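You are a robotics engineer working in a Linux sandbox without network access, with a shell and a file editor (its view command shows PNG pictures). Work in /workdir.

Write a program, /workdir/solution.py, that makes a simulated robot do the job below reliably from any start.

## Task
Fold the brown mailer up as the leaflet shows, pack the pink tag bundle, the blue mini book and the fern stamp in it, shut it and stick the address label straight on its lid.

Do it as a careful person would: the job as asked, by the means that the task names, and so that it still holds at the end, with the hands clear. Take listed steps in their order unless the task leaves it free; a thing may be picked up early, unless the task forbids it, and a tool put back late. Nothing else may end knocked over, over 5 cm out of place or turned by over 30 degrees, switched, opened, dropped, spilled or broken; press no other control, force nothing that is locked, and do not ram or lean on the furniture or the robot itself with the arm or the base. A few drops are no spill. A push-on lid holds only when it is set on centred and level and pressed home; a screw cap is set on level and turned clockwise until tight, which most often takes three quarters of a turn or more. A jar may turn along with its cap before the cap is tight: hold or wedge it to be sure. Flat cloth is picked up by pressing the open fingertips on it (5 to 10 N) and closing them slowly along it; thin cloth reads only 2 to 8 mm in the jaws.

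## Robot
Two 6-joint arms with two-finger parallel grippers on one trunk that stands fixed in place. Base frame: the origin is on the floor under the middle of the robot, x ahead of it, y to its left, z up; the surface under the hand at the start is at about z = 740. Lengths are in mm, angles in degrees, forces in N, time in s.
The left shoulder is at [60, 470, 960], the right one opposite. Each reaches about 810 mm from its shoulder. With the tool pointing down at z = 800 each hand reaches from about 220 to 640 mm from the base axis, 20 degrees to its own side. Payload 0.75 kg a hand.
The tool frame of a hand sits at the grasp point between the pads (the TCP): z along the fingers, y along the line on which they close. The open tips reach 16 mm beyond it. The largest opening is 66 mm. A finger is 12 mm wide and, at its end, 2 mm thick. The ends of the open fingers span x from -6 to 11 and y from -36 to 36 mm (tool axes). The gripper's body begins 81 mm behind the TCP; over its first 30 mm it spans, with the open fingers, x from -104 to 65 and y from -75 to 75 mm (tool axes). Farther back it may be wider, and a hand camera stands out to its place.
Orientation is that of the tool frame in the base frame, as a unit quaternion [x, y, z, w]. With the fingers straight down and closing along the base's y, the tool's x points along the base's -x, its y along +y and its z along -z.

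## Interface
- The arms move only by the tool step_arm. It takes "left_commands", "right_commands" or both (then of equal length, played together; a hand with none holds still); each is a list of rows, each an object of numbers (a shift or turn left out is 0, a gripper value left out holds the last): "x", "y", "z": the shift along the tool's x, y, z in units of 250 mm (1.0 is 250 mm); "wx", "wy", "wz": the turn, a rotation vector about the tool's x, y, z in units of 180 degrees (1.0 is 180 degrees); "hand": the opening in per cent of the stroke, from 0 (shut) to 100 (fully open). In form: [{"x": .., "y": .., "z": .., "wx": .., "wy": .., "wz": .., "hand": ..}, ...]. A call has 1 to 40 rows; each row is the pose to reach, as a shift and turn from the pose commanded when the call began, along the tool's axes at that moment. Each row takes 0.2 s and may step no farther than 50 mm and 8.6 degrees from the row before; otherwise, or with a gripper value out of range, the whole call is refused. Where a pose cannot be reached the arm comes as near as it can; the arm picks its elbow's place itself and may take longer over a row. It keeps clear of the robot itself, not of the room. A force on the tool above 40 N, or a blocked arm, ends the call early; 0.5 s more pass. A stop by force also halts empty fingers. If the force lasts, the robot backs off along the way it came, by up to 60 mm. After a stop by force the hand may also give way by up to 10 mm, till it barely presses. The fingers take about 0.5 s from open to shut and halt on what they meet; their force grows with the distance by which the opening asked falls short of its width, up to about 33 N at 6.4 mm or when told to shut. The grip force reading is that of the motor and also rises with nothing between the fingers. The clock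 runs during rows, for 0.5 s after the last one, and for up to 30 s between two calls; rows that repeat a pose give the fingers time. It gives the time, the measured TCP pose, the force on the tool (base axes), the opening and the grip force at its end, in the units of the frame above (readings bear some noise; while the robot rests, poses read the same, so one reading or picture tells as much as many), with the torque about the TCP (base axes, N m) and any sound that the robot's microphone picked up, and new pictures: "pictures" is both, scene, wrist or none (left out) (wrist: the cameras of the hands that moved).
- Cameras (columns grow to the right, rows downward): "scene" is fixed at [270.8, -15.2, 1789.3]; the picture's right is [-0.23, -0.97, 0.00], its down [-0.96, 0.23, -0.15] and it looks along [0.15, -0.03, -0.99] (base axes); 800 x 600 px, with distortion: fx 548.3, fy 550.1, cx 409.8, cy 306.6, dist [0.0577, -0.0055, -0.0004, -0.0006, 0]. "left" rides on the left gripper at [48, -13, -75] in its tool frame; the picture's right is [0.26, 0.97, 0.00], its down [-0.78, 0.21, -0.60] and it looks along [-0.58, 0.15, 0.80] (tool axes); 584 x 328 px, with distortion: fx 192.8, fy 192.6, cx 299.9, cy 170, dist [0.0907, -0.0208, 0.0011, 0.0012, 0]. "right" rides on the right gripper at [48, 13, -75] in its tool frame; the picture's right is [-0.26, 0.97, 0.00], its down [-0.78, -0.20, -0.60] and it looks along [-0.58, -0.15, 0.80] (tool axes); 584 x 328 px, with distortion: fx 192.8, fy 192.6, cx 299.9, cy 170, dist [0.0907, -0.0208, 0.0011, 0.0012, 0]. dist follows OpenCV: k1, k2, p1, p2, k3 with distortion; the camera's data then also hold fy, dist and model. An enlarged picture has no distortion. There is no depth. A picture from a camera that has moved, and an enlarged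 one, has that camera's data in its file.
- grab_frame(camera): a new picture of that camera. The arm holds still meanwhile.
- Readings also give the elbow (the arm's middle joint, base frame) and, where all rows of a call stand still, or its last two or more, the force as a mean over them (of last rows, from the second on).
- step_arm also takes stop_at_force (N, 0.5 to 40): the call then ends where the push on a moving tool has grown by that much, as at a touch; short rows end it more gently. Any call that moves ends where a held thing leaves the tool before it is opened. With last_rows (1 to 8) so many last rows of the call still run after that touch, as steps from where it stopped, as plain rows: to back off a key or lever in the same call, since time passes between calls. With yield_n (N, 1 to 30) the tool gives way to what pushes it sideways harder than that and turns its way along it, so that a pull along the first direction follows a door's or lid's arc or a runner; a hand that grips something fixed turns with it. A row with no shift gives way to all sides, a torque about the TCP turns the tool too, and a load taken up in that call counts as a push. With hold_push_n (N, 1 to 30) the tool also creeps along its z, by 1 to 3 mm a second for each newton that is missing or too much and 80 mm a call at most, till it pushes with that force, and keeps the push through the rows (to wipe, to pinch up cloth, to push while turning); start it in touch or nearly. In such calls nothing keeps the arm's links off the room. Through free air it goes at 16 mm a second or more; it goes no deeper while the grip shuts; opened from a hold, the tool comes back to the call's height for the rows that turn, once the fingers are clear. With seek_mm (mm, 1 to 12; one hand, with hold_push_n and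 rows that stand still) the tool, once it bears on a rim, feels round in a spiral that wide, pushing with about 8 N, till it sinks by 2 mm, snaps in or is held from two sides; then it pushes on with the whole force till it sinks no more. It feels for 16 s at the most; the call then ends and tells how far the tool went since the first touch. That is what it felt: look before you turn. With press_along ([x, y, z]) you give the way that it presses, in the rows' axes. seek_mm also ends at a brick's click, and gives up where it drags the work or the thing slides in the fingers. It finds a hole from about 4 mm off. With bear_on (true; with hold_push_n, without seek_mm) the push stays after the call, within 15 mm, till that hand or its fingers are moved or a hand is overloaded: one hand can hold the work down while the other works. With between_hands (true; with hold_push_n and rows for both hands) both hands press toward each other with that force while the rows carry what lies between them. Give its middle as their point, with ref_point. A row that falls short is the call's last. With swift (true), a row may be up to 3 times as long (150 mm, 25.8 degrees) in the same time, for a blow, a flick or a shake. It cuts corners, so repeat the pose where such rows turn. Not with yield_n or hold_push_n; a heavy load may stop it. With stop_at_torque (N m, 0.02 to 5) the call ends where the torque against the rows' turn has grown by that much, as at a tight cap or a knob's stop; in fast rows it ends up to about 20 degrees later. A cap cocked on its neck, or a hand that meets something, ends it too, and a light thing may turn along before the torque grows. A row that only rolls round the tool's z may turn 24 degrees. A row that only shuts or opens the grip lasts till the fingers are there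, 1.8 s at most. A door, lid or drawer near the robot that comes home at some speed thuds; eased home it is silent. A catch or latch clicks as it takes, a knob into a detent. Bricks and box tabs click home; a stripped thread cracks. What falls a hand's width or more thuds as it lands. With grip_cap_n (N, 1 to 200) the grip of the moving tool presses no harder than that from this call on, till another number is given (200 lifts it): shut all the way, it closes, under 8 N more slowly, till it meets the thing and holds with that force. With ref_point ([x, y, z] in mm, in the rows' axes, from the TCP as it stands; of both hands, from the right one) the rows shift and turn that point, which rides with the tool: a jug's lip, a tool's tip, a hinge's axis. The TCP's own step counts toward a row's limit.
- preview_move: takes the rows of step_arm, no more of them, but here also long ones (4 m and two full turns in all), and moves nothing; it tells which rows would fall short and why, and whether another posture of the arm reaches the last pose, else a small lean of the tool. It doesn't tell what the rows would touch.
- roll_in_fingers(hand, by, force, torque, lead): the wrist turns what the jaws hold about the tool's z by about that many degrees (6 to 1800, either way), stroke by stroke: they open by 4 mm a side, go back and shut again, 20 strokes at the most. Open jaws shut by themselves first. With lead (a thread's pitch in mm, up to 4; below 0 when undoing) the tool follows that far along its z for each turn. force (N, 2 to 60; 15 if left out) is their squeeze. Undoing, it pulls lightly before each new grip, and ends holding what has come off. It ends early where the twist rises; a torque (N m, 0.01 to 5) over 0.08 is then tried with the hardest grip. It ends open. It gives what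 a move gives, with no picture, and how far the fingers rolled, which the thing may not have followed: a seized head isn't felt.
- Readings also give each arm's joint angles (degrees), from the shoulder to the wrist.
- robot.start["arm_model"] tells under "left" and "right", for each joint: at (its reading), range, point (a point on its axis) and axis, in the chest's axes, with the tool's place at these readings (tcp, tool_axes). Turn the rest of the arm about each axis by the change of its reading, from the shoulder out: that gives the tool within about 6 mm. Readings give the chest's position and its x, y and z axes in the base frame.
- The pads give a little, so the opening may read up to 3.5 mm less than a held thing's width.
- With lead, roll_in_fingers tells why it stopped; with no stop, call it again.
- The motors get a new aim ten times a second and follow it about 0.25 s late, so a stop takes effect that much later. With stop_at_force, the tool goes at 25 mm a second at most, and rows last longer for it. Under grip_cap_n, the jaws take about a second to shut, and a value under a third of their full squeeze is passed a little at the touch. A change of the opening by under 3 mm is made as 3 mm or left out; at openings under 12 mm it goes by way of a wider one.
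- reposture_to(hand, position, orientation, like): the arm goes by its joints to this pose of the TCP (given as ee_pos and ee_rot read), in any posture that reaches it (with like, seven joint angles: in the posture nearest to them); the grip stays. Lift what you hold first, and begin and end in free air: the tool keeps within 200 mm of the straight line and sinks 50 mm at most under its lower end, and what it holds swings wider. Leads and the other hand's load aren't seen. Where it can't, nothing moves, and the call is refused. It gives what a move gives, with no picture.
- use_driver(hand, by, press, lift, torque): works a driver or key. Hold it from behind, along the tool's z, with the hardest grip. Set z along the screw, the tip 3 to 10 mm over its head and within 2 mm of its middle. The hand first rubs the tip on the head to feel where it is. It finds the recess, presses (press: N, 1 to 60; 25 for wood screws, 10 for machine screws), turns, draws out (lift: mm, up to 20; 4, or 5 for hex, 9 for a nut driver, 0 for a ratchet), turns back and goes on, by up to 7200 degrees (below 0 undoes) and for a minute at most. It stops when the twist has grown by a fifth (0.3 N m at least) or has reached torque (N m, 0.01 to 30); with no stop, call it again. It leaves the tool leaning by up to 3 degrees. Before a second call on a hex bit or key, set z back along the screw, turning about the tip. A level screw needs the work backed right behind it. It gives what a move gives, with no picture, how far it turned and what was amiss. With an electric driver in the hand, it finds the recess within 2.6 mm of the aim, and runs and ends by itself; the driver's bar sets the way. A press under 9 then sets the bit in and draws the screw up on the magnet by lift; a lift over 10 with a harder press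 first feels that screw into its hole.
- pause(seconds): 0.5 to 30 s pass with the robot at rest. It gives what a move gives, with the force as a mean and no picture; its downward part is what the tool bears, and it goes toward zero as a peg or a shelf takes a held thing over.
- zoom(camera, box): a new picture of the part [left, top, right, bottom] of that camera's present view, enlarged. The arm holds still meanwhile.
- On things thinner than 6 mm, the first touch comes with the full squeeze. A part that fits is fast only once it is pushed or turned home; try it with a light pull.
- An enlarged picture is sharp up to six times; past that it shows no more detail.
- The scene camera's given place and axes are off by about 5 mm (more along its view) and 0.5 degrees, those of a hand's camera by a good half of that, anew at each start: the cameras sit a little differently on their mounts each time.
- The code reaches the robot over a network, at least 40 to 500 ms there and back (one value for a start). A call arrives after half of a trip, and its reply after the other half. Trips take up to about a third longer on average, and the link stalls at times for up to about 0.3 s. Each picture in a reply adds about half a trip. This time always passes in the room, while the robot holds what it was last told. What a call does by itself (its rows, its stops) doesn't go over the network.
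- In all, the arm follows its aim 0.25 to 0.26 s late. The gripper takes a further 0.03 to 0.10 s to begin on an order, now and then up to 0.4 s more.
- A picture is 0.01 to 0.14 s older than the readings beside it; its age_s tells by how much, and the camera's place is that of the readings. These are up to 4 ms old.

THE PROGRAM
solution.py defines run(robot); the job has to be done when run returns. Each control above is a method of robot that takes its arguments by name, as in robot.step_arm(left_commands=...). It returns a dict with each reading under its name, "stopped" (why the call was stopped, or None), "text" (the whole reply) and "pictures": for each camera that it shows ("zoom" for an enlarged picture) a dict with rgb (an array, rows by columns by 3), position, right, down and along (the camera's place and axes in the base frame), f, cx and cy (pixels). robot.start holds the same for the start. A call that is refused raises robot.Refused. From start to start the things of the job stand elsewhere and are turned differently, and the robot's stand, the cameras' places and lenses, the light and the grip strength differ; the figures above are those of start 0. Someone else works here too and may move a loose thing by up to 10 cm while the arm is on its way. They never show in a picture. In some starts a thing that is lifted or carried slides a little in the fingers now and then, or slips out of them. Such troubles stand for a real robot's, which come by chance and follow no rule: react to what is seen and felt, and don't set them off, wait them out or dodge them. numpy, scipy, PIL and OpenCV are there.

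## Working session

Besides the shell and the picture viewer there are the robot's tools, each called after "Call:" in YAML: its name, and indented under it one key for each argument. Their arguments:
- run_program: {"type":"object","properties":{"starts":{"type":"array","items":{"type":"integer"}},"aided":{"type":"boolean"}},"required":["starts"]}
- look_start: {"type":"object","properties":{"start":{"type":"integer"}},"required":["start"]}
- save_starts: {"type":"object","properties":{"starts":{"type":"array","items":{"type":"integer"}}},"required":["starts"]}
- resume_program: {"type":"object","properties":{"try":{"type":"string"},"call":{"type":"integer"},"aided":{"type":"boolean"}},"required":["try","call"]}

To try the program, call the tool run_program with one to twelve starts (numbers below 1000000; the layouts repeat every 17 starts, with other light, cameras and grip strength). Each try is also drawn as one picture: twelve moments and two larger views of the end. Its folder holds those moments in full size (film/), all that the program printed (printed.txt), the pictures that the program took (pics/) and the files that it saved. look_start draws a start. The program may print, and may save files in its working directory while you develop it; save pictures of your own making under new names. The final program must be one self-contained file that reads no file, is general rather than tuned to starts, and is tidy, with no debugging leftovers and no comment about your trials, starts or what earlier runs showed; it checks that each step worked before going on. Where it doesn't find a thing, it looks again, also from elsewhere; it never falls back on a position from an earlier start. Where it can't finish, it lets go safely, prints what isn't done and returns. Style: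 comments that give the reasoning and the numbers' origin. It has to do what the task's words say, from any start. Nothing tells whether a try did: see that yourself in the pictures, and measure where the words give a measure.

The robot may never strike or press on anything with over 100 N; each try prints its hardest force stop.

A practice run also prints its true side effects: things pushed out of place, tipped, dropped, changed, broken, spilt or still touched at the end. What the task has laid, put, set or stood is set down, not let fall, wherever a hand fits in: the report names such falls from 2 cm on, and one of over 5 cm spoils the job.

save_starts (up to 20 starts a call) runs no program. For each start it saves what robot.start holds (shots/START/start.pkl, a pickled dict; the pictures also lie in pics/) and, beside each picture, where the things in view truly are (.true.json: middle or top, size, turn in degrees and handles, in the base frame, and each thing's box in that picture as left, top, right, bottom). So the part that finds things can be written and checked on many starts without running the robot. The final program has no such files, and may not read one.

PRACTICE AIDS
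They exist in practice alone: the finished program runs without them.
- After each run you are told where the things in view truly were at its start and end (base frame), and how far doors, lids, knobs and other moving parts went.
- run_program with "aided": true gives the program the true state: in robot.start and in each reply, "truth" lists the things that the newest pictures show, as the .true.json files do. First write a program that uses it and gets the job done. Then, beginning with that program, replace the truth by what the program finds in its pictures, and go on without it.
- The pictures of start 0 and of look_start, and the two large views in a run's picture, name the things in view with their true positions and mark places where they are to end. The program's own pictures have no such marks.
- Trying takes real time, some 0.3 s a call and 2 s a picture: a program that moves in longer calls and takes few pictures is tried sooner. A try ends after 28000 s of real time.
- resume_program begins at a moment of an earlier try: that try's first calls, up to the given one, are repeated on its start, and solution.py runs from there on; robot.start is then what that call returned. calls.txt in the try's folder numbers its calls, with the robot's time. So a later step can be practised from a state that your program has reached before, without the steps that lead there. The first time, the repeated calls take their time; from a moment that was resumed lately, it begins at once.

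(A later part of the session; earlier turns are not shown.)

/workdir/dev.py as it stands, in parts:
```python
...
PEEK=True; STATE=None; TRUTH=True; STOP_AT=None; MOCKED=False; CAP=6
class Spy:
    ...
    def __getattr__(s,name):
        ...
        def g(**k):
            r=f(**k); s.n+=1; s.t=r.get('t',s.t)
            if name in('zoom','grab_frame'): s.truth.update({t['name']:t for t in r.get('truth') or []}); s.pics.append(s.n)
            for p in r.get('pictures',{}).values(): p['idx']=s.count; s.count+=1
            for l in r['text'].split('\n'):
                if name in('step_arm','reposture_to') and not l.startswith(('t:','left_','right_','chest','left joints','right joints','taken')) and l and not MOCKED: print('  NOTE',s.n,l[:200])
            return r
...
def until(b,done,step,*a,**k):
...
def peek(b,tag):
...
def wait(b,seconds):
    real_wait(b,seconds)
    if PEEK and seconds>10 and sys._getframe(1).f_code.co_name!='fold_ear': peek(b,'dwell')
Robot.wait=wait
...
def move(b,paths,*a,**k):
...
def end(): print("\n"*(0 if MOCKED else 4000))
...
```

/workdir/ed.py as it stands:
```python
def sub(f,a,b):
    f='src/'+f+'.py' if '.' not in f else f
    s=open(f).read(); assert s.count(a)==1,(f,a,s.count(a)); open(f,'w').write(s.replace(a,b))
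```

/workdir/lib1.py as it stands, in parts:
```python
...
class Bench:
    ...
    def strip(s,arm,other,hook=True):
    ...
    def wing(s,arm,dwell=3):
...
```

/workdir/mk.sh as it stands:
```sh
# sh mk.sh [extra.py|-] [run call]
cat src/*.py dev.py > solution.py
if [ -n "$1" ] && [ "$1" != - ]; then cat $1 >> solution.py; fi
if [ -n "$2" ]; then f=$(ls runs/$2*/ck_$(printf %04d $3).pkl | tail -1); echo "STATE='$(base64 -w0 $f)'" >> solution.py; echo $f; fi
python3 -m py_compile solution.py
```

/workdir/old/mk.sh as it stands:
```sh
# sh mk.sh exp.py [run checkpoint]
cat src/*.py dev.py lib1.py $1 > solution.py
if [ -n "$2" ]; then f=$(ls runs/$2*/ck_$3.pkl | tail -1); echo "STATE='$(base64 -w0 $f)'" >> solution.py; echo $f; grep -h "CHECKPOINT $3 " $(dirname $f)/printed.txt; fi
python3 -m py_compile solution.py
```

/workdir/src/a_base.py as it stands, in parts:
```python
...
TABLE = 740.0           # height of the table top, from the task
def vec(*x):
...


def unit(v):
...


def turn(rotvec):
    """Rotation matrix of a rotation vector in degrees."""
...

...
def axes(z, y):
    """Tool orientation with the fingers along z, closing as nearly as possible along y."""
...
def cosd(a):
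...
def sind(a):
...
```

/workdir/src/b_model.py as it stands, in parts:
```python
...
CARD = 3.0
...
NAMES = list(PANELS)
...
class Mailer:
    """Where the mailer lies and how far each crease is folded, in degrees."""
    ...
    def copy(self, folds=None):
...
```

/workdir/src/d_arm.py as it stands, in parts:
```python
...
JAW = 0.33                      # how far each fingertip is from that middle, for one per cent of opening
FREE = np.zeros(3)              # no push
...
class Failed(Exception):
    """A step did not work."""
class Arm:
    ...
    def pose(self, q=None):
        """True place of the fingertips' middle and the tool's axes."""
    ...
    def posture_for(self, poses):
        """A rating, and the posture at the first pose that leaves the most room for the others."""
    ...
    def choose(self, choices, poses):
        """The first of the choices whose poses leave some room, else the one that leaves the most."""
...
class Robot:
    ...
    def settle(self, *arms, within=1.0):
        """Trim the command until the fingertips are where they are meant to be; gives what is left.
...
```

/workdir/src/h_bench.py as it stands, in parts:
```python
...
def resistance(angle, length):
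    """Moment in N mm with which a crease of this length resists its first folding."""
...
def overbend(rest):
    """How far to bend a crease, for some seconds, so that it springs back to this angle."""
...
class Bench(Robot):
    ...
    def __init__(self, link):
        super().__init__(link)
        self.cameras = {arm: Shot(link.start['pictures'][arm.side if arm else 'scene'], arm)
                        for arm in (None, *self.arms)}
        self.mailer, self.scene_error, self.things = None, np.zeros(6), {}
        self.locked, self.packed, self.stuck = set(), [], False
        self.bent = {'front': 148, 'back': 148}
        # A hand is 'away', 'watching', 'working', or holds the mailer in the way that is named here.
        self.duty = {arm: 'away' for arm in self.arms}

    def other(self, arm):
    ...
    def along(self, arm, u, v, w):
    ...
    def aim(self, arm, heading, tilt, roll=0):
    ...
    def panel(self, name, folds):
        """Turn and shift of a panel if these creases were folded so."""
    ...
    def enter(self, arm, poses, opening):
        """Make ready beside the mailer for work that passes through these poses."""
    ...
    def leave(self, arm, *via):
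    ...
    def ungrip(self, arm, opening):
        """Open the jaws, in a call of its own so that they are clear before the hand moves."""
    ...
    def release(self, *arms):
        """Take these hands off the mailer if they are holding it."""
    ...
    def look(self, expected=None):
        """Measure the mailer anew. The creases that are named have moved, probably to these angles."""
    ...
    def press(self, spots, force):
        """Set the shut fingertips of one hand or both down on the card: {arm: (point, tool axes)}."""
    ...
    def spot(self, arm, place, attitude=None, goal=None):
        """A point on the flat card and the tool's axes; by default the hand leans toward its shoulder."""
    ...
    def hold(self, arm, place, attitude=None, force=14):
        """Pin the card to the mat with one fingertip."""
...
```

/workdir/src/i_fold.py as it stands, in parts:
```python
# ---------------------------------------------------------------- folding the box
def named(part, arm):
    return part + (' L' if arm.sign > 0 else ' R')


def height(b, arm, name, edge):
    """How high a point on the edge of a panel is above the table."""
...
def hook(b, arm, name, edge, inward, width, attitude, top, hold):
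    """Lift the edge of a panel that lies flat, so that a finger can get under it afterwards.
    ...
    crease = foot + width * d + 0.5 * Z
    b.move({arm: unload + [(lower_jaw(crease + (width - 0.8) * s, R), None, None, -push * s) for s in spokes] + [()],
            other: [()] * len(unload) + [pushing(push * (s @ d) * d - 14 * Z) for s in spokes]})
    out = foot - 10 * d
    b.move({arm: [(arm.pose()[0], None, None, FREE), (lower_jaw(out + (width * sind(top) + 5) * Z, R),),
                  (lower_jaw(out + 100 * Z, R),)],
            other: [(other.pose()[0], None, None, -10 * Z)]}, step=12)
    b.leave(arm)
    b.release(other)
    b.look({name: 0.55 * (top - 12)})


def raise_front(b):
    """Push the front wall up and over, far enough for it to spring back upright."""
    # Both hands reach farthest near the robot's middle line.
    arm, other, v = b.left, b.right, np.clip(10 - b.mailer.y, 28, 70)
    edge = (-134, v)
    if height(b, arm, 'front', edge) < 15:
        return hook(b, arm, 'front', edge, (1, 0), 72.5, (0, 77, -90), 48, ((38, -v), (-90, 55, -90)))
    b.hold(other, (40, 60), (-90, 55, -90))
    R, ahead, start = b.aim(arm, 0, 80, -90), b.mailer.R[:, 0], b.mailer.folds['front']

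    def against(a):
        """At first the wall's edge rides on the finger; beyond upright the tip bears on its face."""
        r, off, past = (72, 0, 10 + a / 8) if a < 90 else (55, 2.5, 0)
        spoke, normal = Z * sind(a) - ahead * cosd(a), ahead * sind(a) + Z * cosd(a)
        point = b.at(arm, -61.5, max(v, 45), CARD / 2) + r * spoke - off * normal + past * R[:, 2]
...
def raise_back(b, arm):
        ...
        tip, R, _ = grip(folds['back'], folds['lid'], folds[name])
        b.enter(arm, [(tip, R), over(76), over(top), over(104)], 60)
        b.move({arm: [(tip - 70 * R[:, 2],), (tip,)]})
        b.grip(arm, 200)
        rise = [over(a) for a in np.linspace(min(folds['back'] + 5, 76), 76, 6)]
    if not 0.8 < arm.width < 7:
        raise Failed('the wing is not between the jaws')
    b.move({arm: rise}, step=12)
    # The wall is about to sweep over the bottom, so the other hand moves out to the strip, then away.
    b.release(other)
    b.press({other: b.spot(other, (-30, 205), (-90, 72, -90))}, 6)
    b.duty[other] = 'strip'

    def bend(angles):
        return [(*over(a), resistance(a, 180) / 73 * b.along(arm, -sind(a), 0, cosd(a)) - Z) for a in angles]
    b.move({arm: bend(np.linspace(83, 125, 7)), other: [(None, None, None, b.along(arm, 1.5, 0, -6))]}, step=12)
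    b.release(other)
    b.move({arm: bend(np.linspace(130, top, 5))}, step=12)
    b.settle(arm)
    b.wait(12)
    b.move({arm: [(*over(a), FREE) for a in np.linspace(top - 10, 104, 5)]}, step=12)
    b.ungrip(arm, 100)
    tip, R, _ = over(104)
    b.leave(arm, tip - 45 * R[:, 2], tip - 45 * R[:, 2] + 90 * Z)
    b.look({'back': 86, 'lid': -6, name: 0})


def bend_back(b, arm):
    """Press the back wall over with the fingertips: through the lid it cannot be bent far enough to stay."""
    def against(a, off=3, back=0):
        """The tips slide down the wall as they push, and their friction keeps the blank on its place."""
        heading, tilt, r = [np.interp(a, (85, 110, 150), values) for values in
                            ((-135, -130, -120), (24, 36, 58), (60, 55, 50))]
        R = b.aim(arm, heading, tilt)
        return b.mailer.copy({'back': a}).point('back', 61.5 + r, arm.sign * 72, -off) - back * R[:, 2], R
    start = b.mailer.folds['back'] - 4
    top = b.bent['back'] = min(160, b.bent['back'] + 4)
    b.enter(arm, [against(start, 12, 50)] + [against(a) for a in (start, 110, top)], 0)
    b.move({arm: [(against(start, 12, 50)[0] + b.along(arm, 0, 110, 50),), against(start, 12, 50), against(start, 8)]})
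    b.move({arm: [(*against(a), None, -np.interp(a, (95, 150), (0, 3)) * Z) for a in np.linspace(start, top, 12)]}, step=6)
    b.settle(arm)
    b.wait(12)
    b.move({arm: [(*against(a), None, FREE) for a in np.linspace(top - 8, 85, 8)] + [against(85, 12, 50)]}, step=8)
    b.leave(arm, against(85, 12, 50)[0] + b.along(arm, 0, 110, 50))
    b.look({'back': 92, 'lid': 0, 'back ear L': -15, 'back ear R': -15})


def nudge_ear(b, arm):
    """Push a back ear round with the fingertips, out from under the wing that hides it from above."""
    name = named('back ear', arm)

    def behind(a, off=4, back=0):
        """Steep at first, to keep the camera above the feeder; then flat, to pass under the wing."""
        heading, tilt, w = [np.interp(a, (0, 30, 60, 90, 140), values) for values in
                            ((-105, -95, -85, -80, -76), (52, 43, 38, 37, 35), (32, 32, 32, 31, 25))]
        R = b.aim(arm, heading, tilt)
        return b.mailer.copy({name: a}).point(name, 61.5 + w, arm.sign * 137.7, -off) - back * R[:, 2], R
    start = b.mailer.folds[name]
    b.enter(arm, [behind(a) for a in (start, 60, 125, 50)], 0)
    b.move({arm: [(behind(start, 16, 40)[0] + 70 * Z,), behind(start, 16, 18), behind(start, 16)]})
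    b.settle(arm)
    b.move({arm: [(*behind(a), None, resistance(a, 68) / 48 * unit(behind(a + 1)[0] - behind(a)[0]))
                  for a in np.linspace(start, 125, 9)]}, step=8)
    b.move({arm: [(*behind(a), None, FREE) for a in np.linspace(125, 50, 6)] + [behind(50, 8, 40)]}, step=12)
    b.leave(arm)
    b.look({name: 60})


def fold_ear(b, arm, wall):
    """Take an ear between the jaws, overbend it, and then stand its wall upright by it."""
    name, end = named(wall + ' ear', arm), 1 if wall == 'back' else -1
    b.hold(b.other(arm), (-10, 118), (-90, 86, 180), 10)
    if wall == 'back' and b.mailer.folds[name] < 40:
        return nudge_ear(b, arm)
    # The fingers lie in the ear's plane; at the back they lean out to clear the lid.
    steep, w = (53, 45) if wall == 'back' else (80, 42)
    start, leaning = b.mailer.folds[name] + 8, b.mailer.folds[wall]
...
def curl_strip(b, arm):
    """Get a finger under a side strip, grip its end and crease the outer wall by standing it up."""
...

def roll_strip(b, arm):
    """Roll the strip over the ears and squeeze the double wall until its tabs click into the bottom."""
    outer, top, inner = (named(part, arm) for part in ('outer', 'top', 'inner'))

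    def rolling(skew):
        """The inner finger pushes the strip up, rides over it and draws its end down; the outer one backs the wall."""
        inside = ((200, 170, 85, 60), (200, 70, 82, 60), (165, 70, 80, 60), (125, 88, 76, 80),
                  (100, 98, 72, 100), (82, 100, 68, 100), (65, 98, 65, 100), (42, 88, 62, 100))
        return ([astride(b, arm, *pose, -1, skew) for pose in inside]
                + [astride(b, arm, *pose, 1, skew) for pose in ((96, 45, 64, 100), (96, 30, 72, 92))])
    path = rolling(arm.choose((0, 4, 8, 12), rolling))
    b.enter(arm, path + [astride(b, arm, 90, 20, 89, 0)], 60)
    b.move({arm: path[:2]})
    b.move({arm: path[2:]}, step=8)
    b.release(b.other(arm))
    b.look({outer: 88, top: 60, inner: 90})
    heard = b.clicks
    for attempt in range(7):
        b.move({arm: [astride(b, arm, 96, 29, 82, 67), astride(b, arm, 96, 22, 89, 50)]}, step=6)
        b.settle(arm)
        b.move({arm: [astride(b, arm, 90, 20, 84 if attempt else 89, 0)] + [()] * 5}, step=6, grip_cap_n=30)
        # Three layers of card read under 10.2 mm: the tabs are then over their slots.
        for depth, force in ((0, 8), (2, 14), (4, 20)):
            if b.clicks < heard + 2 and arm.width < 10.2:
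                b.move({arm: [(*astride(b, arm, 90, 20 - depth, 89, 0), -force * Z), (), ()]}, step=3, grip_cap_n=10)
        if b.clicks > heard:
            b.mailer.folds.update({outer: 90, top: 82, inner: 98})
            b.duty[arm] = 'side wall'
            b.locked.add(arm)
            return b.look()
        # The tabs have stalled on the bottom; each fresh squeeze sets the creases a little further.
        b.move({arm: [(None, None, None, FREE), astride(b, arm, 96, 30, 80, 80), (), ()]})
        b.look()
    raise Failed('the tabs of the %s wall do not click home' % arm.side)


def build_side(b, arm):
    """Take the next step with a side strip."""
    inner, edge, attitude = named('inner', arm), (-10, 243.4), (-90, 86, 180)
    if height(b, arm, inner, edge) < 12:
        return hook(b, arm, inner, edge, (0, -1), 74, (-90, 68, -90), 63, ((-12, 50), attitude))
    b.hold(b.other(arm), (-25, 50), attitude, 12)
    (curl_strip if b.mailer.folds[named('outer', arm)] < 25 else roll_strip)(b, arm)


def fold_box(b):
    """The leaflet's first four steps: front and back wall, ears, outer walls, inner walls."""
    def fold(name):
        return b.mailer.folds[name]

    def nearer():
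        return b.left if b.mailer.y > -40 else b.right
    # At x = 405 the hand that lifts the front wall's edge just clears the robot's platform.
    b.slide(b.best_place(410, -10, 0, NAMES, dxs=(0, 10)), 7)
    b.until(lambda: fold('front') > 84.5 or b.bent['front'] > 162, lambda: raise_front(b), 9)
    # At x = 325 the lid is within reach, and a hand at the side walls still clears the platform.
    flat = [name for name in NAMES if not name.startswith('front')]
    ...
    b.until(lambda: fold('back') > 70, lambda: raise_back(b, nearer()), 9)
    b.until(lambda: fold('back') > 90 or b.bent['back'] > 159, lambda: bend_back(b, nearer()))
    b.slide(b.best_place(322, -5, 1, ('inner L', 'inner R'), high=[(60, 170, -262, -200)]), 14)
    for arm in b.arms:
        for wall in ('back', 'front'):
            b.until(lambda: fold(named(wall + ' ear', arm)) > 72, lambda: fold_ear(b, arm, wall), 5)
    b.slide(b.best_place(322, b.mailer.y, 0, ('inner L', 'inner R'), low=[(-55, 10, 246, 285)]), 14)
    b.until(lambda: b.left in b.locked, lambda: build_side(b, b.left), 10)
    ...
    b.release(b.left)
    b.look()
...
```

```bash
cd /workdir; cp -r src old/src_2; cat > /tmp/e1.py <<'E'
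from ed import sub
import re
s=open('src/i_fold.py').read()
def swap(name,new):
    global s
    m=re.search(r'^def %s\(.*?(?=^def |\Z)'%name,s,re.S|re.M); assert m,name
    s=s[:m.start()]+new.lstrip('\n')+('\n\n' if new.strip() else '')+s[m.end():]
swap('bend_back','''
def bend_back(b):
    """Press the back wall over with the fingertips: through the lid it cannot be bent far enough to stay."""
    start = b.mailer.folds['back'] - 3
    top = b.bent['back'] = b.bent['back'] + 3

    def against(arm, a, off=3, out=0):
        """The fingers come round the ear from behind, and stand up as the wall goes down."""
        heading, tilt, r = [np.interp(a, (85, 110, 150), values) for values in
                            ((-135, -133, -125), (22, 34, 60), (58, 56, 54))]
        point = b.mailer.copy({'back': a}).point('back', 61.5 + r, arm.sign * 72, -off)
        return point + b.along(arm, 0, out, out / 5), b.aim(arm, heading, tilt)

    def poses(arm):
        return [against(arm, start, 26, 105), against(arm, start, 26)] + [against(arm, a) for a in (start, 110, top)]
    arm = max(b.arms, key=lambda arm: arm.posture_for(poses(arm))[0])
    b.hold(b.other(arm), *STRIP_HOLD)
    b.enter(arm, poses(arm), 0)
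    b.move({arm: poses(arm)[:3]})
    b.move({arm: [(*against(arm, a), None, resistance(a, 180) / 56 * b.along(arm, -sind(a), 0, cosd(a)) * (a > 95))
                  for a in np.linspace(start, top, 12)]}, step=6)
    b.settle(arm)
    b.wait(12)
    b.move({arm: [(*against(arm, a), None, FREE) for a in np.linspace(top - 8, 82, 9)]
            + [against(arm, 82, 26), against(arm, 82, 26, 105)]}, step=8)
    b.leave(arm)
    b.release(b.other(arm))
    b.look({'back': 91, 'lid': -3, 'back ear L': -15, 'back ear R': -15})
''')
swap('nudge_ear','''
def fold_back_ear(b, arm):
    """Push a back ear round with the fingertips; the wing above it leaves no room for a grip."""
    name = named('back ear', arm)
    b.hold(b.other(arm), *EAR_HOLD)
    start = b.mailer.folds[name]
    top = b.bent[name] = min(162, b.bent[name] + (89 - start) / 0.64 if start > 70 else overbend(89) + 6)

    def behind(a, off=4, back=0):
        """Steep at first, to keep the camera above the feeder; then flat and low, under the wing.

        The push makes the wall lean back by some degrees.
        """
        heading, tilt, w, lean = [np.interp(a, (0, 30, 60, 90, 120, 155), values) for values in (
            (-105, -95, -85, -84, -82, -77), (52, 43, 38, 36, 32, 31), (32, 32, 30, 27, 23, 22), (0, 0, 2, 4, 5, 5))]
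        R, wall = b.aim(arm, heading, tilt), min(b.mailer.folds['back'], 90 - lean)
        return b.mailer.copy({name: a, 'back': wall}).point(name, 61.5 + w, arm.sign * 137.7, -off) - back * R[:, 2], R
    b.enter(arm, [behind(a) for a in (start, 60, top, 80)], 0)
    b.move({arm: [(behind(start, 16, 40)[0] + 70 * Z * (start < 40),), behind(start, 16, 18), behind(start, 16)]})
    b.settle(arm)
    b.move({arm: [(*behind(a), None, resistance(a, 68) / 48 * unit(behind(a + 1)[0] - behind(a)[0]))
                  for a in np.linspace(start, top, 12)]}, step=8)
    b.settle(arm)
    b.wait(12)
    b.move({arm: [(*behind(a), None, FREE) for a in np.linspace(top - 8, 80, 6)] + [behind(80, 8, 80)]}, step=12)
    b.leave(arm)
    b.look({name: 89, 'back': 84})
''')
swap('fold_ear','''
def fold_front_ear(b, arm):
    """Take a front ear between the jaws, which keeps its wall from leaning, and overbend it."""
    name = named('front ear', arm)
    b.hold(b.other(arm), *EAR_HOLD)
    start, leaning = b.mailer.folds[name] + 8, b.mailer.folds['front']

    def grip(a, opening=0):
        R, t = b.panel(name, {name: a, 'front': np.interp(a, (start, start + 40), (leaning, 87))})
        z, x = vec(sind(80), -arm.sign * cosd(80), 0), vec(cosd(80), arm.sign * sind(80), 0)
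        return R @ vec(-103.5, arm.sign * 132.7, CARD / 2) + t, R @ axes(z, np.cross(z, x)), opening
    tip, R, _ = grip(start)
    top = b.bent[name] = min(160, b.bent[name] + (97 - start) / 0.64 if start > 78 else overbend(89) + 3)
    # At the end of the arc the wrist may run out of roll; the jaws then stay a little behind the ear.
    turned = arm.choose(top - np.arange(0, 16, 3), lambda top: [grip(a) for a in (start, 100, top)])
    b.enter(arm, [grip(a) for a in (start, 100, turned, 90)], 55)
    b.move({arm: [(tip - 60 * R[:, 2] + 60 * Z,), (tip - 60 * R[:, 2],), (tip,)]})
    b.settle(arm)
    b.move({arm: [grip(start, opening) for opening in (50, 30, 15, 0, 0, 0)]})
    if not 0.8 < arm.width < 7:
        raise Failed('the ear is not between the jaws')
    b.move({arm: [(grip(a)[0], grip(min(a, turned))[1]) for a in np.linspace(start, top, 14)[1:]]}, step=12)
    b.settle(arm)
    b.wait(12)
    b.move({arm: [grip(a) for a in np.linspace(top - 16, 90, 6)]}, step=12)
    b.ungrip(arm, 40)
    tip, R, _ = grip(90)
    b.leave(arm, tip - 60 * R[:, 2], tip - 60 * R[:, 2] + 60 * Z)
    b.look({name: 89, 'front': 87})


def leaning_wall(b):
    """Below 85 degrees a wall lifts its ears into the side walls' way; beyond 90.5 it is in their way itself."""
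    return next((wall for wall in ('back', 'front') if abs(b.mailer.folds[wall] - 88) > 1.8), None)


def stand(b, arm, wall):
    """Set a wall to 88 degrees with the jaws loosely astride it: within some degrees a crease stays as it is put."""
    start, opening = b.mailer.folds[wall], 40
    name, point, z = {'back': (named('wing', arm), (200, 98), (-sind(25), -cosd(25))),
                      'front': ('front', (-125, 45), (sind(60), -cosd(60)))}[wall]

    def astride(a, lead=0, back=0):
        R, t = b.panel(name, {wall: a})
        fingers = vec(z[0], arm.sign * z[1], 0)
        tool = R @ axes(fingers, Z)
        return (R @ (vec(point[0], arm.sign * point[1], CARD / 2 + lead) - back * fingers) + t,
                tool @ turn(180 * Z) if tool[2, 0] > 0 else tool)
    b.enter(arm, [astride(start, back=80), astride(start), astride(88)], opening)
    b.move({arm: [astride(start, back=80), astride(start)]}, step=15)
    b.move({arm: [astride(88, np.sign(88 - start) * (JAW * opening - CARD / 2))]}, step=2)
    b.settle(arm)
    b.move({arm: [astride(88), astride(88, back=80)]}, step=10)
    b.leave(arm)
    b.look({wall: 88, 'lid': b.mailer.folds['lid']})
''')
swap('roll_strip','''
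def roll_strip(b, arm):
    """Roll the strip over the ears and squeeze the double wall until its tabs click into the bottom."""
    outer, top, inner = (named(part, arm) for part in ('outer', 'top', 'inner'))
    # The inner finger pushes a straight strip up, rides over it and draws its end down; the outer one then
    # backs the wall. A strip that has been rolled before hangs over the ears, and the outer finger alone stands it up.
    straight = [(*pose, -1) for pose in ((200, 170, 85, 60), (200, 70, 82, 60), (165, 70, 80, 60), (125, 88, 76, 80),
                                         (100, 98, 72, 100), (82, 100, 68, 100), (65, 98, 65, 100), (42, 88, 62, 100))]
    rolled = [(*pose, 100, 1) for pose in ((195, 135, 48), (152, 45, 48), (124, 52, 52), (110, 57, 58), (96, 55, 64))]
    backed = [(96, 45, 64, 100, 1), (96, 30, 72, 92, 1)]
    way = (rolled if b.mailer.folds[top] + b.mailer.folds[inner] > 55 else straight) + backed
    skew = arm.choose((0, 4, 8, 12), lambda skew: [astride(b, arm, *pose, skew) for pose in way])
    path = [astride(b, arm, *pose, skew) for pose in way]
    b.enter(arm, path + [astride(b, arm, 90, 20, 89, 0)], path[0][2])
    b.move({arm: path[:2]})
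    b.move({arm: path[2:]}, step=8)
    b.release(b.other(arm))
    b.look({outer: 88, top: 60, inner: 70})
    heard = b.clicks
    for attempt in range(5):
        b.move({arm: [astride(b, arm, 96, 29, 82, 67), astride(b, arm, 96, 22, 89, 50)]}, step=6)
        b.settle(arm)
        b.move({arm: [astride(b, arm, 90, 20, 84 if attempt else 89, 0)] + [()] * 5}, step=6, grip_cap_n=30)
        # Three layers of card read under 10.2 mm: the tabs are then over their slots, and the fingers rub them in.
        for depth, force in ((0, 8), (2, 14), (4, 20)):
            if b.clicks < heard + 2 and arm.width < 10.2 and arm.pose()[0][2] > TABLE + 16:
                b.move({arm: [(*astride(b, arm, 90, 20 - depth, 89, 0), -force * Z), (), ()]}, step=3, grip_cap_n=10)
        if b.clicks > heard:
            b.mailer.folds.update({outer: 90, top: 82, inner: 98})
            b.duty[arm] = 'side wall'
            b.locked.add(arm)
            return b.look()
        # Where the tabs have stalled on the bottom, each fresh squeeze sets the creases a little further.
        shut = arm.width < 10.2
        b.move({arm: [(None, None, None, FREE), astride(b, arm, 96, 30, 80, 80), (), ()]})
        b.look({top: 60, inner: 80})
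        if shut and attempt:
            break
    # The strip's spring would lift the box along with the fingers, so the box is held while they leave.
    b.move({arm: [astride(b, arm, *pose, skew) for pose in backed[::-1]]}, step=8)
    b.hold(b.other(arm), *BOTTOM_HOLD)
    b.move({arm: [astride(b, arm, *pose, skew) for pose in rolled[::-1]]}, step=8, partly=True)
    b.leave(arm)
    b.look({outer: 51, top: 40, inner: 50})
''')
swap('build_side','''
def build_side(b, arm):
    """Take the next step with a side strip."""
    inner, edge = named('inner', arm), (-10, 243.4)
    if height(b, arm, inner, edge) < 12:
        return hook(b, arm, inner, edge, (0, -1), 74, (-90, 68, -90), 63, ((-12, 50), BOTTOM_HOLD[1]))
    if b.mailer.folds[named('outer', arm)] < 25:
        b.hold(b.other(arm), *BOTTOM_HOLD)
        return curl_strip(b, arm)
    for _ in range(4):
        if leaning_wall(b):
            stand(b, b.other(arm), leaning_wall(b))
    b.hold(b.other(arm), *BOTTOM_HOLD)
    roll_strip(b, arm)
''')
open('src/i_fold.py','w').write(s)
sub('i_fold','''def named(''','''# Where a fingertip pins the mailer down, how the hand stands (heading, tilt, roll), and the force.
STRIP_HOLD = ((-30, 205), (-90, 72, -90), 12)
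EAR_HOLD = ((-10, 118), (-90, 86, 180), 10)
BOTTOM_HOLD = ((-25, 50), (-90, 86, 180), 12)


def named(''')
sub('i_fold',"((38, -v), (-90, 55, -90)))","((72, -v), None))")
sub('i_fold',"""    b.release(other)
    b.press({other: b.spot(other, (-30, 205), (-90, 72, -90))}, 6)
""","""    b.release(other)
    b.press({other: b.spot(other, *STRIP_HOLD[:2])}, 7)
""")
sub('i_fold',"so the other hand moves out to the strip, then away.","so the other hand moves out to the strip.")
sub('i_fold',"""    b.move({arm: bend(np.linspace(83, 125, 7)), other: [(None, None, None, b.along(arm, 1.5, 0, -6))]}, step=12)
    b.release(other)
    b.move({arm: bend(np.linspace(130, top, 5))}, step=12)
""","""    b.move({arm: bend(np.linspace(83, top, 12)), other: [(None, None, None, b.along(arm, 1.5, 0, -7))]}, step=12,
           grip_cap_n=14)
""")
sub('i_fold',"""    b.leave(arm, tip - 45 * R[:, 2], tip - 45 * R[:, 2] + 90 * Z)
""","""    b.leave(arm, tip - 45 * R[:, 2], tip - 45 * R[:, 2] + 90 * Z)
    b.release(other)
""")
sub('i_fold',"fold('back') > 90 or b.bent['back'] > 159, lambda: bend_back(b, nearer()))","fold('back') > 89 or b.bent['back'] > 159, lambda: bend_back(b))")
sub('i_fold',"""        for wall in ('back', 'front'):
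            b.until(lambda: fold(named(wall + ' ear', arm)) > 72, lambda: fold_ear(b, arm, wall), 5)
""","""        for name, step in ((named('back ear', arm), fold_back_ear), (named('front ear', arm), fold_front_ear)):
            b.until(lambda: fold(name) > (75 if b.bent[name] > 159 else 85.5), lambda: step(b, arm), 5)
""")
sub('h_bench',"self.bent = {'front': 148, 'back': 148}","self.bent = {name: 151 for name in NAMES}      # how far each crease was last overbent")
sub('dev.py',"'right joints','taken'))","'right joints','taken','stops so far','stopped in'))")
sub('dev.py',"if PEEK and seconds>10 and sys._getframe(1).f_code.co_name!='fold_ear': peek(b,'dwell')","if PEEK and seconds>10 and sys._getframe(1).f_code.co_name!='fold_front_ear': peek(b,'dwell')")
E
PYTHONPATH=. python3 /tmp/e1.py; grep NOTE runs/050_start4/printed.txt | cut -c1-150 | sort | uniq -c | sort -rn | head -8; sed -n 80,140p mock.py
```

```text
      1   NOTE 694 stops so far: 3, the hardest at 40 N
      1   NOTE 693 stops so far: 3, the hardest at 40 N
      1   NOTE 692 stops so far: 3, the hardest at 40 N
      1   NOTE 691 stops so far: 3, the hardest at 40 N
      1   NOTE 690 stops so far: 3, the hardest at 40 N
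      1   NOTE 689 stops so far: 3, the hardest at 40 N
      1   NOTE 688 stops so far: 3, the hardest at 40 N
      1   NOTE 687 stops so far: 3, the hardest at 40 N
                s.land(a,p,R,a.aim); a.w=max(r['hand']*.66,s.floor(a))
            n=len(rows)
        s.t+=0.2*n+0.7
        if k.get('grip_cap_n')==30: return {**s.reply(),'text':'heard: click, click'}
        return s.reply([h for h in s.arms if k.get(h+'_commands')]*(pictures in('wrist','both'))+['scene']*(pictures in('scene','both')))
    def reposture_to(s,hand,position,orientation,like):
        s.land(s.arms[hand],vec(*position),Rot.from_quat(orientation).as_matrix(),np.array(like)[JOINTS]); s.t+=2.5; return s.reply()
    def pause(s,seconds): s.t+=seconds; return s.reply()
    def preview_move(s,**k): return {'text':'ok'}
    def grab_frame(s,camera): s.n+=1; return {'text':'','pictures':{camera:s.pic(camera)},'truth':s.truth}
    def zoom(s,camera,box): s.n+=1; return {'text':'','pictures':{'zoom':s.pic(camera)},'truth':s.truth}
if __name__=='__main__':
    for k in sys.argv[1:]:
        m=Mock(int(k)); G['MOCK']=m; import os; os.makedirs('/tmp/mock',exist_ok=True); os.chdir('/tmp/mock'); G['run'](m); os.chdir('/workdir'); print('start',k,'t',round(m.t),'calls',m.n)
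```

```bash
cd /workdir; cat >> x1.py <<'E'
real_curl=curl_strip
def curl_strip(b,arm):
    real_curl(b,arm); b.mailer.folds['front']=84 if arm.sign>0 else 91; b.mailer.folds['back']=82 if arm.sign>0 else 92
E
python3 - <<'E'
s=open('/workdir/mock.py').read()
s=s.replace("if k.get('grip_cap_n')==30: return","s.pinches=getattr(s,'pinches',0)+(k.get('grip_cap_n')==30)\n        if k.get('grip_cap_n')==30 and s.pinches%3==0: return")
open('/workdir/mock.py','w').write(s)
E
sh mk.sh x1.py; time python3 mock.py 0 2 4 7 9 11 2>&1 | cut -c1-170
```

```text
place (410, -10, 0) 410 -30
MOCK call 34 move<move<hook hands near 12.0
place (322, -10, 1) 322 -18
MOCK call 132 move<move<bend_back right feeder 0
place (322, -5, 1) 322 -21
place (322, -18, 0) 322 -22
MOCK call 293 move<move<roll_strip left limit [  43.   10.  120.   44.   33. -171.]
rating -5.7 left swing<roll_strip<build_side F=88 B=88 lid=-3 FeL=89 BeL=89 oL=51 tL=40 iL=50 FeR=89 BeR=89 @322,-18,1.0
  from [ 12. -13. 129.  47.  63. 171.]
     0 4 [ 35.   3. 129.  62.  38. 169.]
     1 4 [ 41.  21. 126.  87.  30. 144.]
     2 4 [ 46.  22. 119.  71.  26. 165.]
     3 -15 [ 50.  23. 113.  48.  27. 190.]
     4 -35 [ 53.  26. 105.  31.  30. 210.]
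     5 -35 [ 53.  28. 106.  32.  29. 208.]
     6 -48 [ 55.  32. 100.  18.  34. 223.]
     7 -63 [ 58.  38.  91.   1.  51. 238.]
  from [  12.  -13.  129. -133.  -63.   -9.]
     0 19 [  35.    3.  128. -119.  -38.  -11.]
     1 15 [ 41.  21. 126. -93. -30. -35.]
     2 13 [  46.   22.  119. -109.  -26.  -15.]
     3 13 [  50.   23.  113. -132.  -27.   10.]
     4 13 [  53.   26.  105. -149.  -30.   30.]
     5 13 [  53.   28.  106. -148.  -29.   28.]
     6 13 [  55.   32.  100. -162.  -35.   43.]
     7 -4 [  58.   38.   91. -179.  -51.   58.]
  FAILED at 297 build_side:1372>roll_strip:1327>enter:834>swing:1869>swing:520
start 0 t 688 calls 297
place (410, -10, 0) 410 -6
place (322, -10, 1) 322 -10
place (322, -5, 1) 322 7
place (322, 7, 0) 322 7
MOCK call 306 move<move<roll_strip left limit [  32.   -2.  126.   37.   44. -172.]
rating -5.7 left swing<roll_strip<build_side F=88 B=88 lid=-3 FeL=89 BeL=89 oL=51 tL=40 iL=50 FeR=89 BeR=89 @322,7,1.0
  from [  6. -14. 129.  46.  66. 167.]
     0 7 [ 31.   1. 131.  61.  40. 166.]
     1 7 [ 38.  19. 129.  87.  31. 141.]
     2 7 [ 43.  20. 123.  73.  27. 160.]
     3 -9 [ 47.  21. 117.  52.  27. 184.]
     4 -30 [ 51.  23. 110.  33.  29. 205.]
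     5 -30 [ 51.  25. 111.  35.  28. 203.]
     6 -44 [ 53.  29. 105.  20.  33. 219.]
     7 -62 [ 56.  35.  97.   1.  48. 237.]
  from [   6.  -14.  129. -134.  -66.  -13.]
     0 20 [  31.    1.  131. -119.  -40.  -14.]
     1 16 [ 38.  19. 129. -93. -31. -39.]
     2 14 [  43.   20.  123. -106.  -27.  -20.]
     3 13 [  47.   21.  117. -128.  -27.    4.]
     4 13 [  51.   23.  110. -146.  -29.   25.]
     5 13 [  51.   25.  111. -145.  -28.   23.]
     6 13 [  53.   29.  105. -160.  -33.   39.]
     7 -4 [  56.   35.   97. -179.  -48.   57.]
  FAILED at 310 build_side:1372>roll_strip:1327>enter:834>swing:1869>swing:520
start 2 t 709 calls 310
place (410, -10, 0) 410 -10
place (322, -10, 1) 322 -22
place (322, -5, 1) 322 -21
place (322, -22, 0) 322 -62
rating -5.8 left swing<roll_strip<build_side F=88 B=88 lid=-3 FeL=89 BeL=89 oL=51 tL=40 iL=50 FeR=89 BeR=89 @322,-62,0.0
  from [ 12. -12. 128.  47.  63. 170.]
     0 0 [ 41.   8. 122.  60.  36. 175.]
     1 0 [ 46.  25. 118.  83.  28. 153.]
     2 0 [ 50.  26. 111.  64.  26. 175.]
     3 -24 [ 53.  28. 103.  42.  28. 199.]
     4 -42 [ 56.  32.  95.  26.  34. 217.]
     5 -42 [ 56.  33.  96.  27.  32. 215.]
     6 -52 [ 58.  37.  89.  15.  39. 227.]
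     7 -65 [ 60.  44.  78.   1.  57. 240.]
  from [  12.  -12.  128. -133.  -63.  -10.]
     0 18 [  41.    8.  122. -120.  -36.   -5.]
     1 14 [ 46.  25. 118. -97. -28. -27.]
     2 13 [  50.   26.  111. -116.  -26.   -5.]
     3 13 [  53.   28.  103. -138.  -28.   19.]
     4 13 [  56.   32.   95. -154.  -34.   37.]
     5 13 [  56.   33.   96. -153.  -32.   35.]
     6 10 [  58.   37.   89. -165.  -39.   47.]
     7 -4 [  60.   44.   78. -179.  -57.   60.]
  FAILED at 311 build_side:1372>roll_strip:1327>enter:834>swing:1869>swing:520
start 4 t 711 calls 311
place (410, -10, 0) 410 -10
place (322, -10, 1) 322 -10
place (322, -5, 1) 322 -5
place (322, -10, 0) 322 -10
MOCK call 292 move<move<roll_strip left limit [  49.   21.  114.   50.   26. -172.]
rating -5.7 left swing<roll_strip<build_side F=88 B=88 lid=-3 FeL=89 BeL=89 oL=51 tL=40 iL=50 FeR=89 BeR=89 @322,-10,1.0
  from [ 10. -13. 129.  47.  64. 170.]
     0 5 [ 34.   2. 130.  62.  38. 168.]
     1 5 [ 40.  20. 127.  87.  30. 143.]
     2 5 [ 45.  21. 120.  72.  26. 163.]
     3 -13 [ 49.  22. 114.  50.  27. 188.]
     4 -33 [ 52.  25. 107.  32.  30. 208.]
     5 -33 [ 52.  27. 107.  33.  29. 206.]
     6 -46 [ 54.  31. 102.  18.  34. 221.]
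     7 -63 [ 57.  37.  93.   1.  50. 238.]
  from [  10.  -13.  129. -133.  -64.  -10.]
     0 19 [  34.    2.  130. -118.  -39.  -12.]
     1 15 [ 40.  20. 127. -93. -30. -37.]
     2 13 [  45.   21.  120. -108.  -26.  -17.]
     3 13 [  49.   22.  114. -130.  -27.    8.]
     4 13 [  52.   25.  107. -148.  -30.   28.]
     5 13 [  52.   27.  107. -147.  -29.   26.]
     6 13 [  54.   31.  102. -162.  -34.   41.]
     7 -4 [  57.   37.   93. -179.  -50.   58.]
  FAILED at 297 build_side:1372>roll_strip:1327>enter:834>swing:1869>swing:520
start 7 t 688 calls 297
place (410, -10, 0) 410 -82
place (322, -10, 1) 322 -82
MOCK call 117 move<move<raise_back right limit [ -13.   18.  128. -108. -102.   32.]
place (322, -5, 1) 322 -77
place (322, -82, 0) 312 -82
MOCK call 266 move<move<roll_strip hands near 12.0
MOCK call 293 move<move<roll_strip left limit [  51.   23.  109.   54.   26. -172.]
rating -5.8 left swing<roll_strip<build_side F=88 B=88 lid=-3 FeL=89 BeL=89 oL=51 tL=40 iL=50 FeR=89 BeR=89 @322,-82,1.0
  from [ 12. -13. 129.  47.  62. 171.]
     0 -4 [ 44.   9. 120.  59.  33. 179.]
     1 -4 [ 49.  26. 115.  82.  26. 157.]
     2 -6 [ 53.  28. 107.  61.  25. 181.]
     3 -30 [ 55.  30. 100.  38.  28. 205.]
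     4 -47 [ 58.  34.  91.  24.  35. 222.]
     5 -47 [ 58.  35.  91.  24.  33. 221.]
     6 -56 [ 59.  40.  84.  13.  41. 231.]
     7 -67 [ 62.  47.  72.   0.  60. 242.]
  from [  12.  -13.  129. -133.  -62.   -9.]
     0 17 [  44.    9.  120. -121.  -33.   -1.]
     1 13 [ 49.  26. 115. -98. -26. -23.]
     2 12 [  53.   28.  107. -119.  -25.    1.]
     3 12 [  55.   30.  100. -141.  -28.   25.]
     4 12 [  58.   34.   91. -156.  -35.   42.]
     5 12 [  58.   35.   91. -156.  -33.   41.]
     6 8 [  59.   40.   84. -167.  -41.   51.]
     7 -5 [  62.   47.   73. -180.  -60.   62.]
  FAILED at 297 build_side:1372>roll_strip:1327>enter:834>swing:1869>swing:520
start 9 t 697 calls 297
place (410, -10, 0) 410 38
place (322, -10, 1) 322 18
place (322, -5, 1) 322 51
place (322, 51, 0) 322 47
MOCK call 241 move<move<curl_strip hands near 12.0
MOCK call 305 move<move<roll_strip left limit [  44.   15.  123.   51.   25. -175.]
rating -5.5 left swing<roll_strip<build_side F=88 B=88 lid=-3 FeL=89 BeL=89 oL=51 tL=40 iL=50 FeR=89 BeR=89 @322,51,1.0
  from [ -3. -14. 130.  44.  73. 160.]
     0 13 [ 23.  -2. 135.  60.  45. 161.]
     1 13 [ 31.  17. 135.  85.  35. 136.]
     2 13 [ 37.  16. 129.  76.  30. 152.]
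     3 1 [ 42.  17. 124.  57.  28. 174.]
     4 -20 [ 46.  19. 118.  39.  28. 195.]
     5 -20 [ 46.  21. 118.  41.  27. 193.]
     6 -36 [ 49.  24. 114.  23.  30. 211.]
     7 -58 [ 53.  30. 106.   1.  43. 233.]
  from [  -3.  -14.  130. -136.  -73.  -20.]
     0 22 [  23.   -2.  135. -120.  -45.  -19.]
     1 17 [ 31.  17. 135. -95. -35. -44.]
     2 15 [  37.   16.  129. -104.  -30.  -28.]
     3 14 [  42.   17.  124. -123.  -28.   -6.]
     4 14 [  46.   19.  118. -141.  -28.   15.]
     5 14 [  46.   21.  118. -139.  -27.   13.]
     6 14 [  49.   24.  114. -157.  -30.   31.]
     7 -4 [  53.   30.  106. -179.  -43.   53.]
  FAILED at 310 build_side:1372>roll_strip:1327>enter:834>swing:1869>swing:520
start 11 t 714 calls 310
real	0m37.648s
user	0m37.375s
sys	0m0.387s
```

```bash
cd /workdir; cat > t9.py <<'E'
exec(open('k.py').read())
class B: pass
b=object.__new__(Bench)
for way in ([(*p,100,1) for p in ((185,130,72),(180,58,68),(148,49,59),(124,53,59),(110,57,61),(96,55,64))],
  [(*pose, -1) for pose in ((200, 170, 85, 60), (200, 70, 82, 60), (165, 70, 80, 60), (125, 88, 76, 80),(100, 98, 72, 100), (82, 100, 68, 100), (65, 98, 65, 100), (42, 88, 62, 100))]):
  for y0 in(-110,-60,-20,20,60):
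    b.mailer=Mailer(322,y0,0); res=[]
    for skew in(0,4,8,12,16,20,24):
        P=[astride(b,L,*p,skew) for p in way+[(96, 45, 64, 100, 1), (96, 30, 72, 92, 1)]]+[astride(b,L,90,20,89,0)]
        res.append(round(L.posture_for(P)[0]))
    print(y0,res)
E
time python3 t9.py
```

```text
-110 [15, 14, 13, 12, 11, 10, 9]
-60 [7, 12, 12, 11, 9, 8, 8]
-20 [-2, 1, 5, 10, 9, 8, 7]
20 [-6, -6, -6, -2, 2, 7, 7]
60 [-6, -6, -6, -6, -6, -6, -4]
-110 [16, 16, 16, 16, 15, 15, 15]
-60 [16, 16, 14, 13, 13, 12, 12]
-20 [16, 15, 13, 12, 11, 10, 10]
20 [11, 14, 13, 11, 10, 9, 8]
60 [2, 6, 11, 11, 10, 9, 8]
real	0m2.530s
user	0m2.675s
sys	0m0.048s
```

```bash
cd /workdir; cat > /tmp/e1.py <<'E'
from ed import sub
sub('i_fold',"""    rolled = [(*pose, 100, 1) for pose in ((195, 135, 48), (152, 45, 48), (124, 52, 52), (110, 57, 58), (96, 55, 64))]""",
"""    rolled = [(*pose, 100, 1) for pose in ((185, 130, 74), (180, 60, 70), (148, 51, 62), (124, 55, 62), (110, 58, 63),
                                           (96, 55, 64))]""")
sub('i_fold',"""    skew = arm.choose((0, 4, 8, 12), lambda skew: [astride(b, arm, *pose, skew) for pose in way])
    path = [astride(b, arm, *pose, skew) for pose in way]
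    b.enter(arm, path + [astride(b, arm, 90, 20, 89, 0)], path[0][2])
""","""    square = astride(b, arm, 90, 20, 89, 0)

    def skewed(way):
        return arm.choose([[astride(b, arm, *pose, skew) for pose in way] for skew in range(0, 30, 4)],
                          lambda path: path + [square])
    path = skewed(way)
    b.enter(arm, path + [square], path[0][2])
""")
sub('i_fold',"""    b.move({arm: [astride(b, arm, *pose, skew) for pose in backed[::-1]]}, step=8)
    b.hold(b.other(arm), *BOTTOM_HOLD)
    b.move({arm: [astride(b, arm, *pose, skew) for pose in rolled[::-1]]}, step=8, partly=True)
""","""    path = skewed(rolled + backed)[::-1]
    b.move({arm: path[:2]}, step=8)
    b.hold(b.other(arm), *BOTTOM_HOLD)
    b.move({arm: path[2:]}, step=8, partly=True)
""")
E
PYTHONPATH=. python3 /tmp/e1.py; sh mk.sh x1.py; time python3 mock.py 0 2 4 7 9 11 2>&1 | cut -c1-170 | grep -v '^     \|^  from'
```

```text
place (410, -10, 0) 410 -30
MOCK call 34 move<move<hook hands near 12.0
place (322, -10, 1) 322 -18
MOCK call 132 move<move<bend_back right feeder 0
place (322, -5, 1) 322 -21
place (322, -18, 0) 322 -22
place (330, 25, 0) 330 25
MOCK call 602 move<move<stick_label right platform [ 189. -117.  837.]
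The mailer is folded, packed, shut and labelled.

start 0 t 1291 calls 632
place (410, -10, 0) 410 -6
place (322, -10, 1) 322 -10
MOCK call 135 move<move<bend_back left limit [  28.   66.   51.   63.   93. -122.]
place (322, -5, 1) 322 7
place (322, 7, 0) 322 7
place (330, 25, 0) 330 81
MOCK call 400 move<move<roll_strip hands near 12.0
MOCK call 435 move<move<roll_strip hands near 12.0
MOCK call 615 move<move<stick_label right platform [189. -50. 839.]
The mailer is folded, packed, shut and labelled.

start 2 t 1317 calls 645
place (410, -10, 0) 410 -10
place (322, -10, 1) 322 -22
place (322, -5, 1) 322 -21
place (322, -22, 0) 322 -62
place (330, 25, 0) 330 25
rating 3.0 right swing<stick_label F=88 B=88 lid=91 flap=88 FeL=89 BeL=89 wL=100 oL=90 tL=82 iL=98 FeR=89 BeR=89 wR=100 oR=90 tR=82 iR=98 @366,-20,0.0
MOCK call 595 move<move<stick_label right limit [-54.   7. 174. -84. -71. 112.]
MOCK call 616 move<move<stick_label right platform [ 189. -117.  837.]
The mailer is folded, packed, shut and labelled.

start 4 t 1321 calls 646
place (410, -10, 0) 410 -10
place (322, -10, 1) 322 -10
place (322, -5, 1) 322 -5
place (322, -10, 0) 322 -10
place (330, 25, 0) 330 25
The mailer is folded, packed, shut and labelled.

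start 7 t 1299 calls 633
place (410, -10, 0) 410 -82
place (322, -10, 1) 322 -82
place (322, -5, 1) 322 -77
place (322, -82, 0) 312 -82
MOCK call 266 move<move<roll_strip hands near 12.0
MOCK call 301 move<move<roll_strip hands near 12.0
place (330, 25, 0) 330 25
The mailer is folded, packed, shut and labelled.

start 9 t 1309 calls 632
place (410, -10, 0) 410 38
place (322, -10, 1) 322 18
place (322, -5, 1) 322 51
place (322, 51, 0) 322 47
MOCK call 241 move<move<curl_strip hands near 12.0
place (330, 25, 0) 330 29
MOCK call 615 move<move<stick_label right platform [190. -53. 838.]
The mailer is folded, packed, shut and labelled.

start 11 t 1319 calls 645
real	1m15.819s
user	1m15.476s
sys	0m0.406s
```

```bash
cd /workdir; cat > /tmp/e1.py <<'E'
from ed import sub
sub('i_fold',"b.along(arm, 0, out, out / 5)","b.along(arm, 0, out, out / 2)")
E
PYTHONPATH=. python3 /tmp/e1.py; sh mk.sh x1.py; python3 mock.py 0 13 6 2>&1 | cut -c1-170 | grep -v '^     \|^  from'; sh mk.sh
```

```text
place (410, -10, 0) 410 -30
MOCK call 34 move<move<hook hands near 12.0
place (322, -10, 1) 322 -18
place (322, -5, 1) 322 -21
place (322, -18, 0) 322 -22
place (330, 25, 0) 330 25
MOCK call 602 move<move<stick_label right platform [ 189. -117.  837.]
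The mailer is folded, packed, shut and labelled.

start 0 t 1291 calls 632
place (410, -10, 0) 410 -10
place (322, -10, 1) 322 -10
MOCK call 135 move<move<bend_back left limit [  28.   66.   51.   63.   93. -122.]
place (322, -5, 1) 322 -5
place (322, -10, 0) 322 -30
place (330, 25, 0) 330 25
MOCK call 616 move<move<stick_label right platform [ 189. -117.  837.]
The mailer is folded, packed, shut and labelled.

start 13 t 1320 calls 646
place (410, -10, 0) 410 42
place (322, -10, 1) 322 -10
place (322, -5, 1) 322 63
place (322, 63, 0) 322 63
MOCK call 241 move<move<curl_strip hands near 12.0
MOCK call 314 move<move<roll_strip hands near 12.0
place (330, 25, 0) 330 25
The mailer is folded, packed, shut and labelled.

start 6 t 1322 calls 645
```

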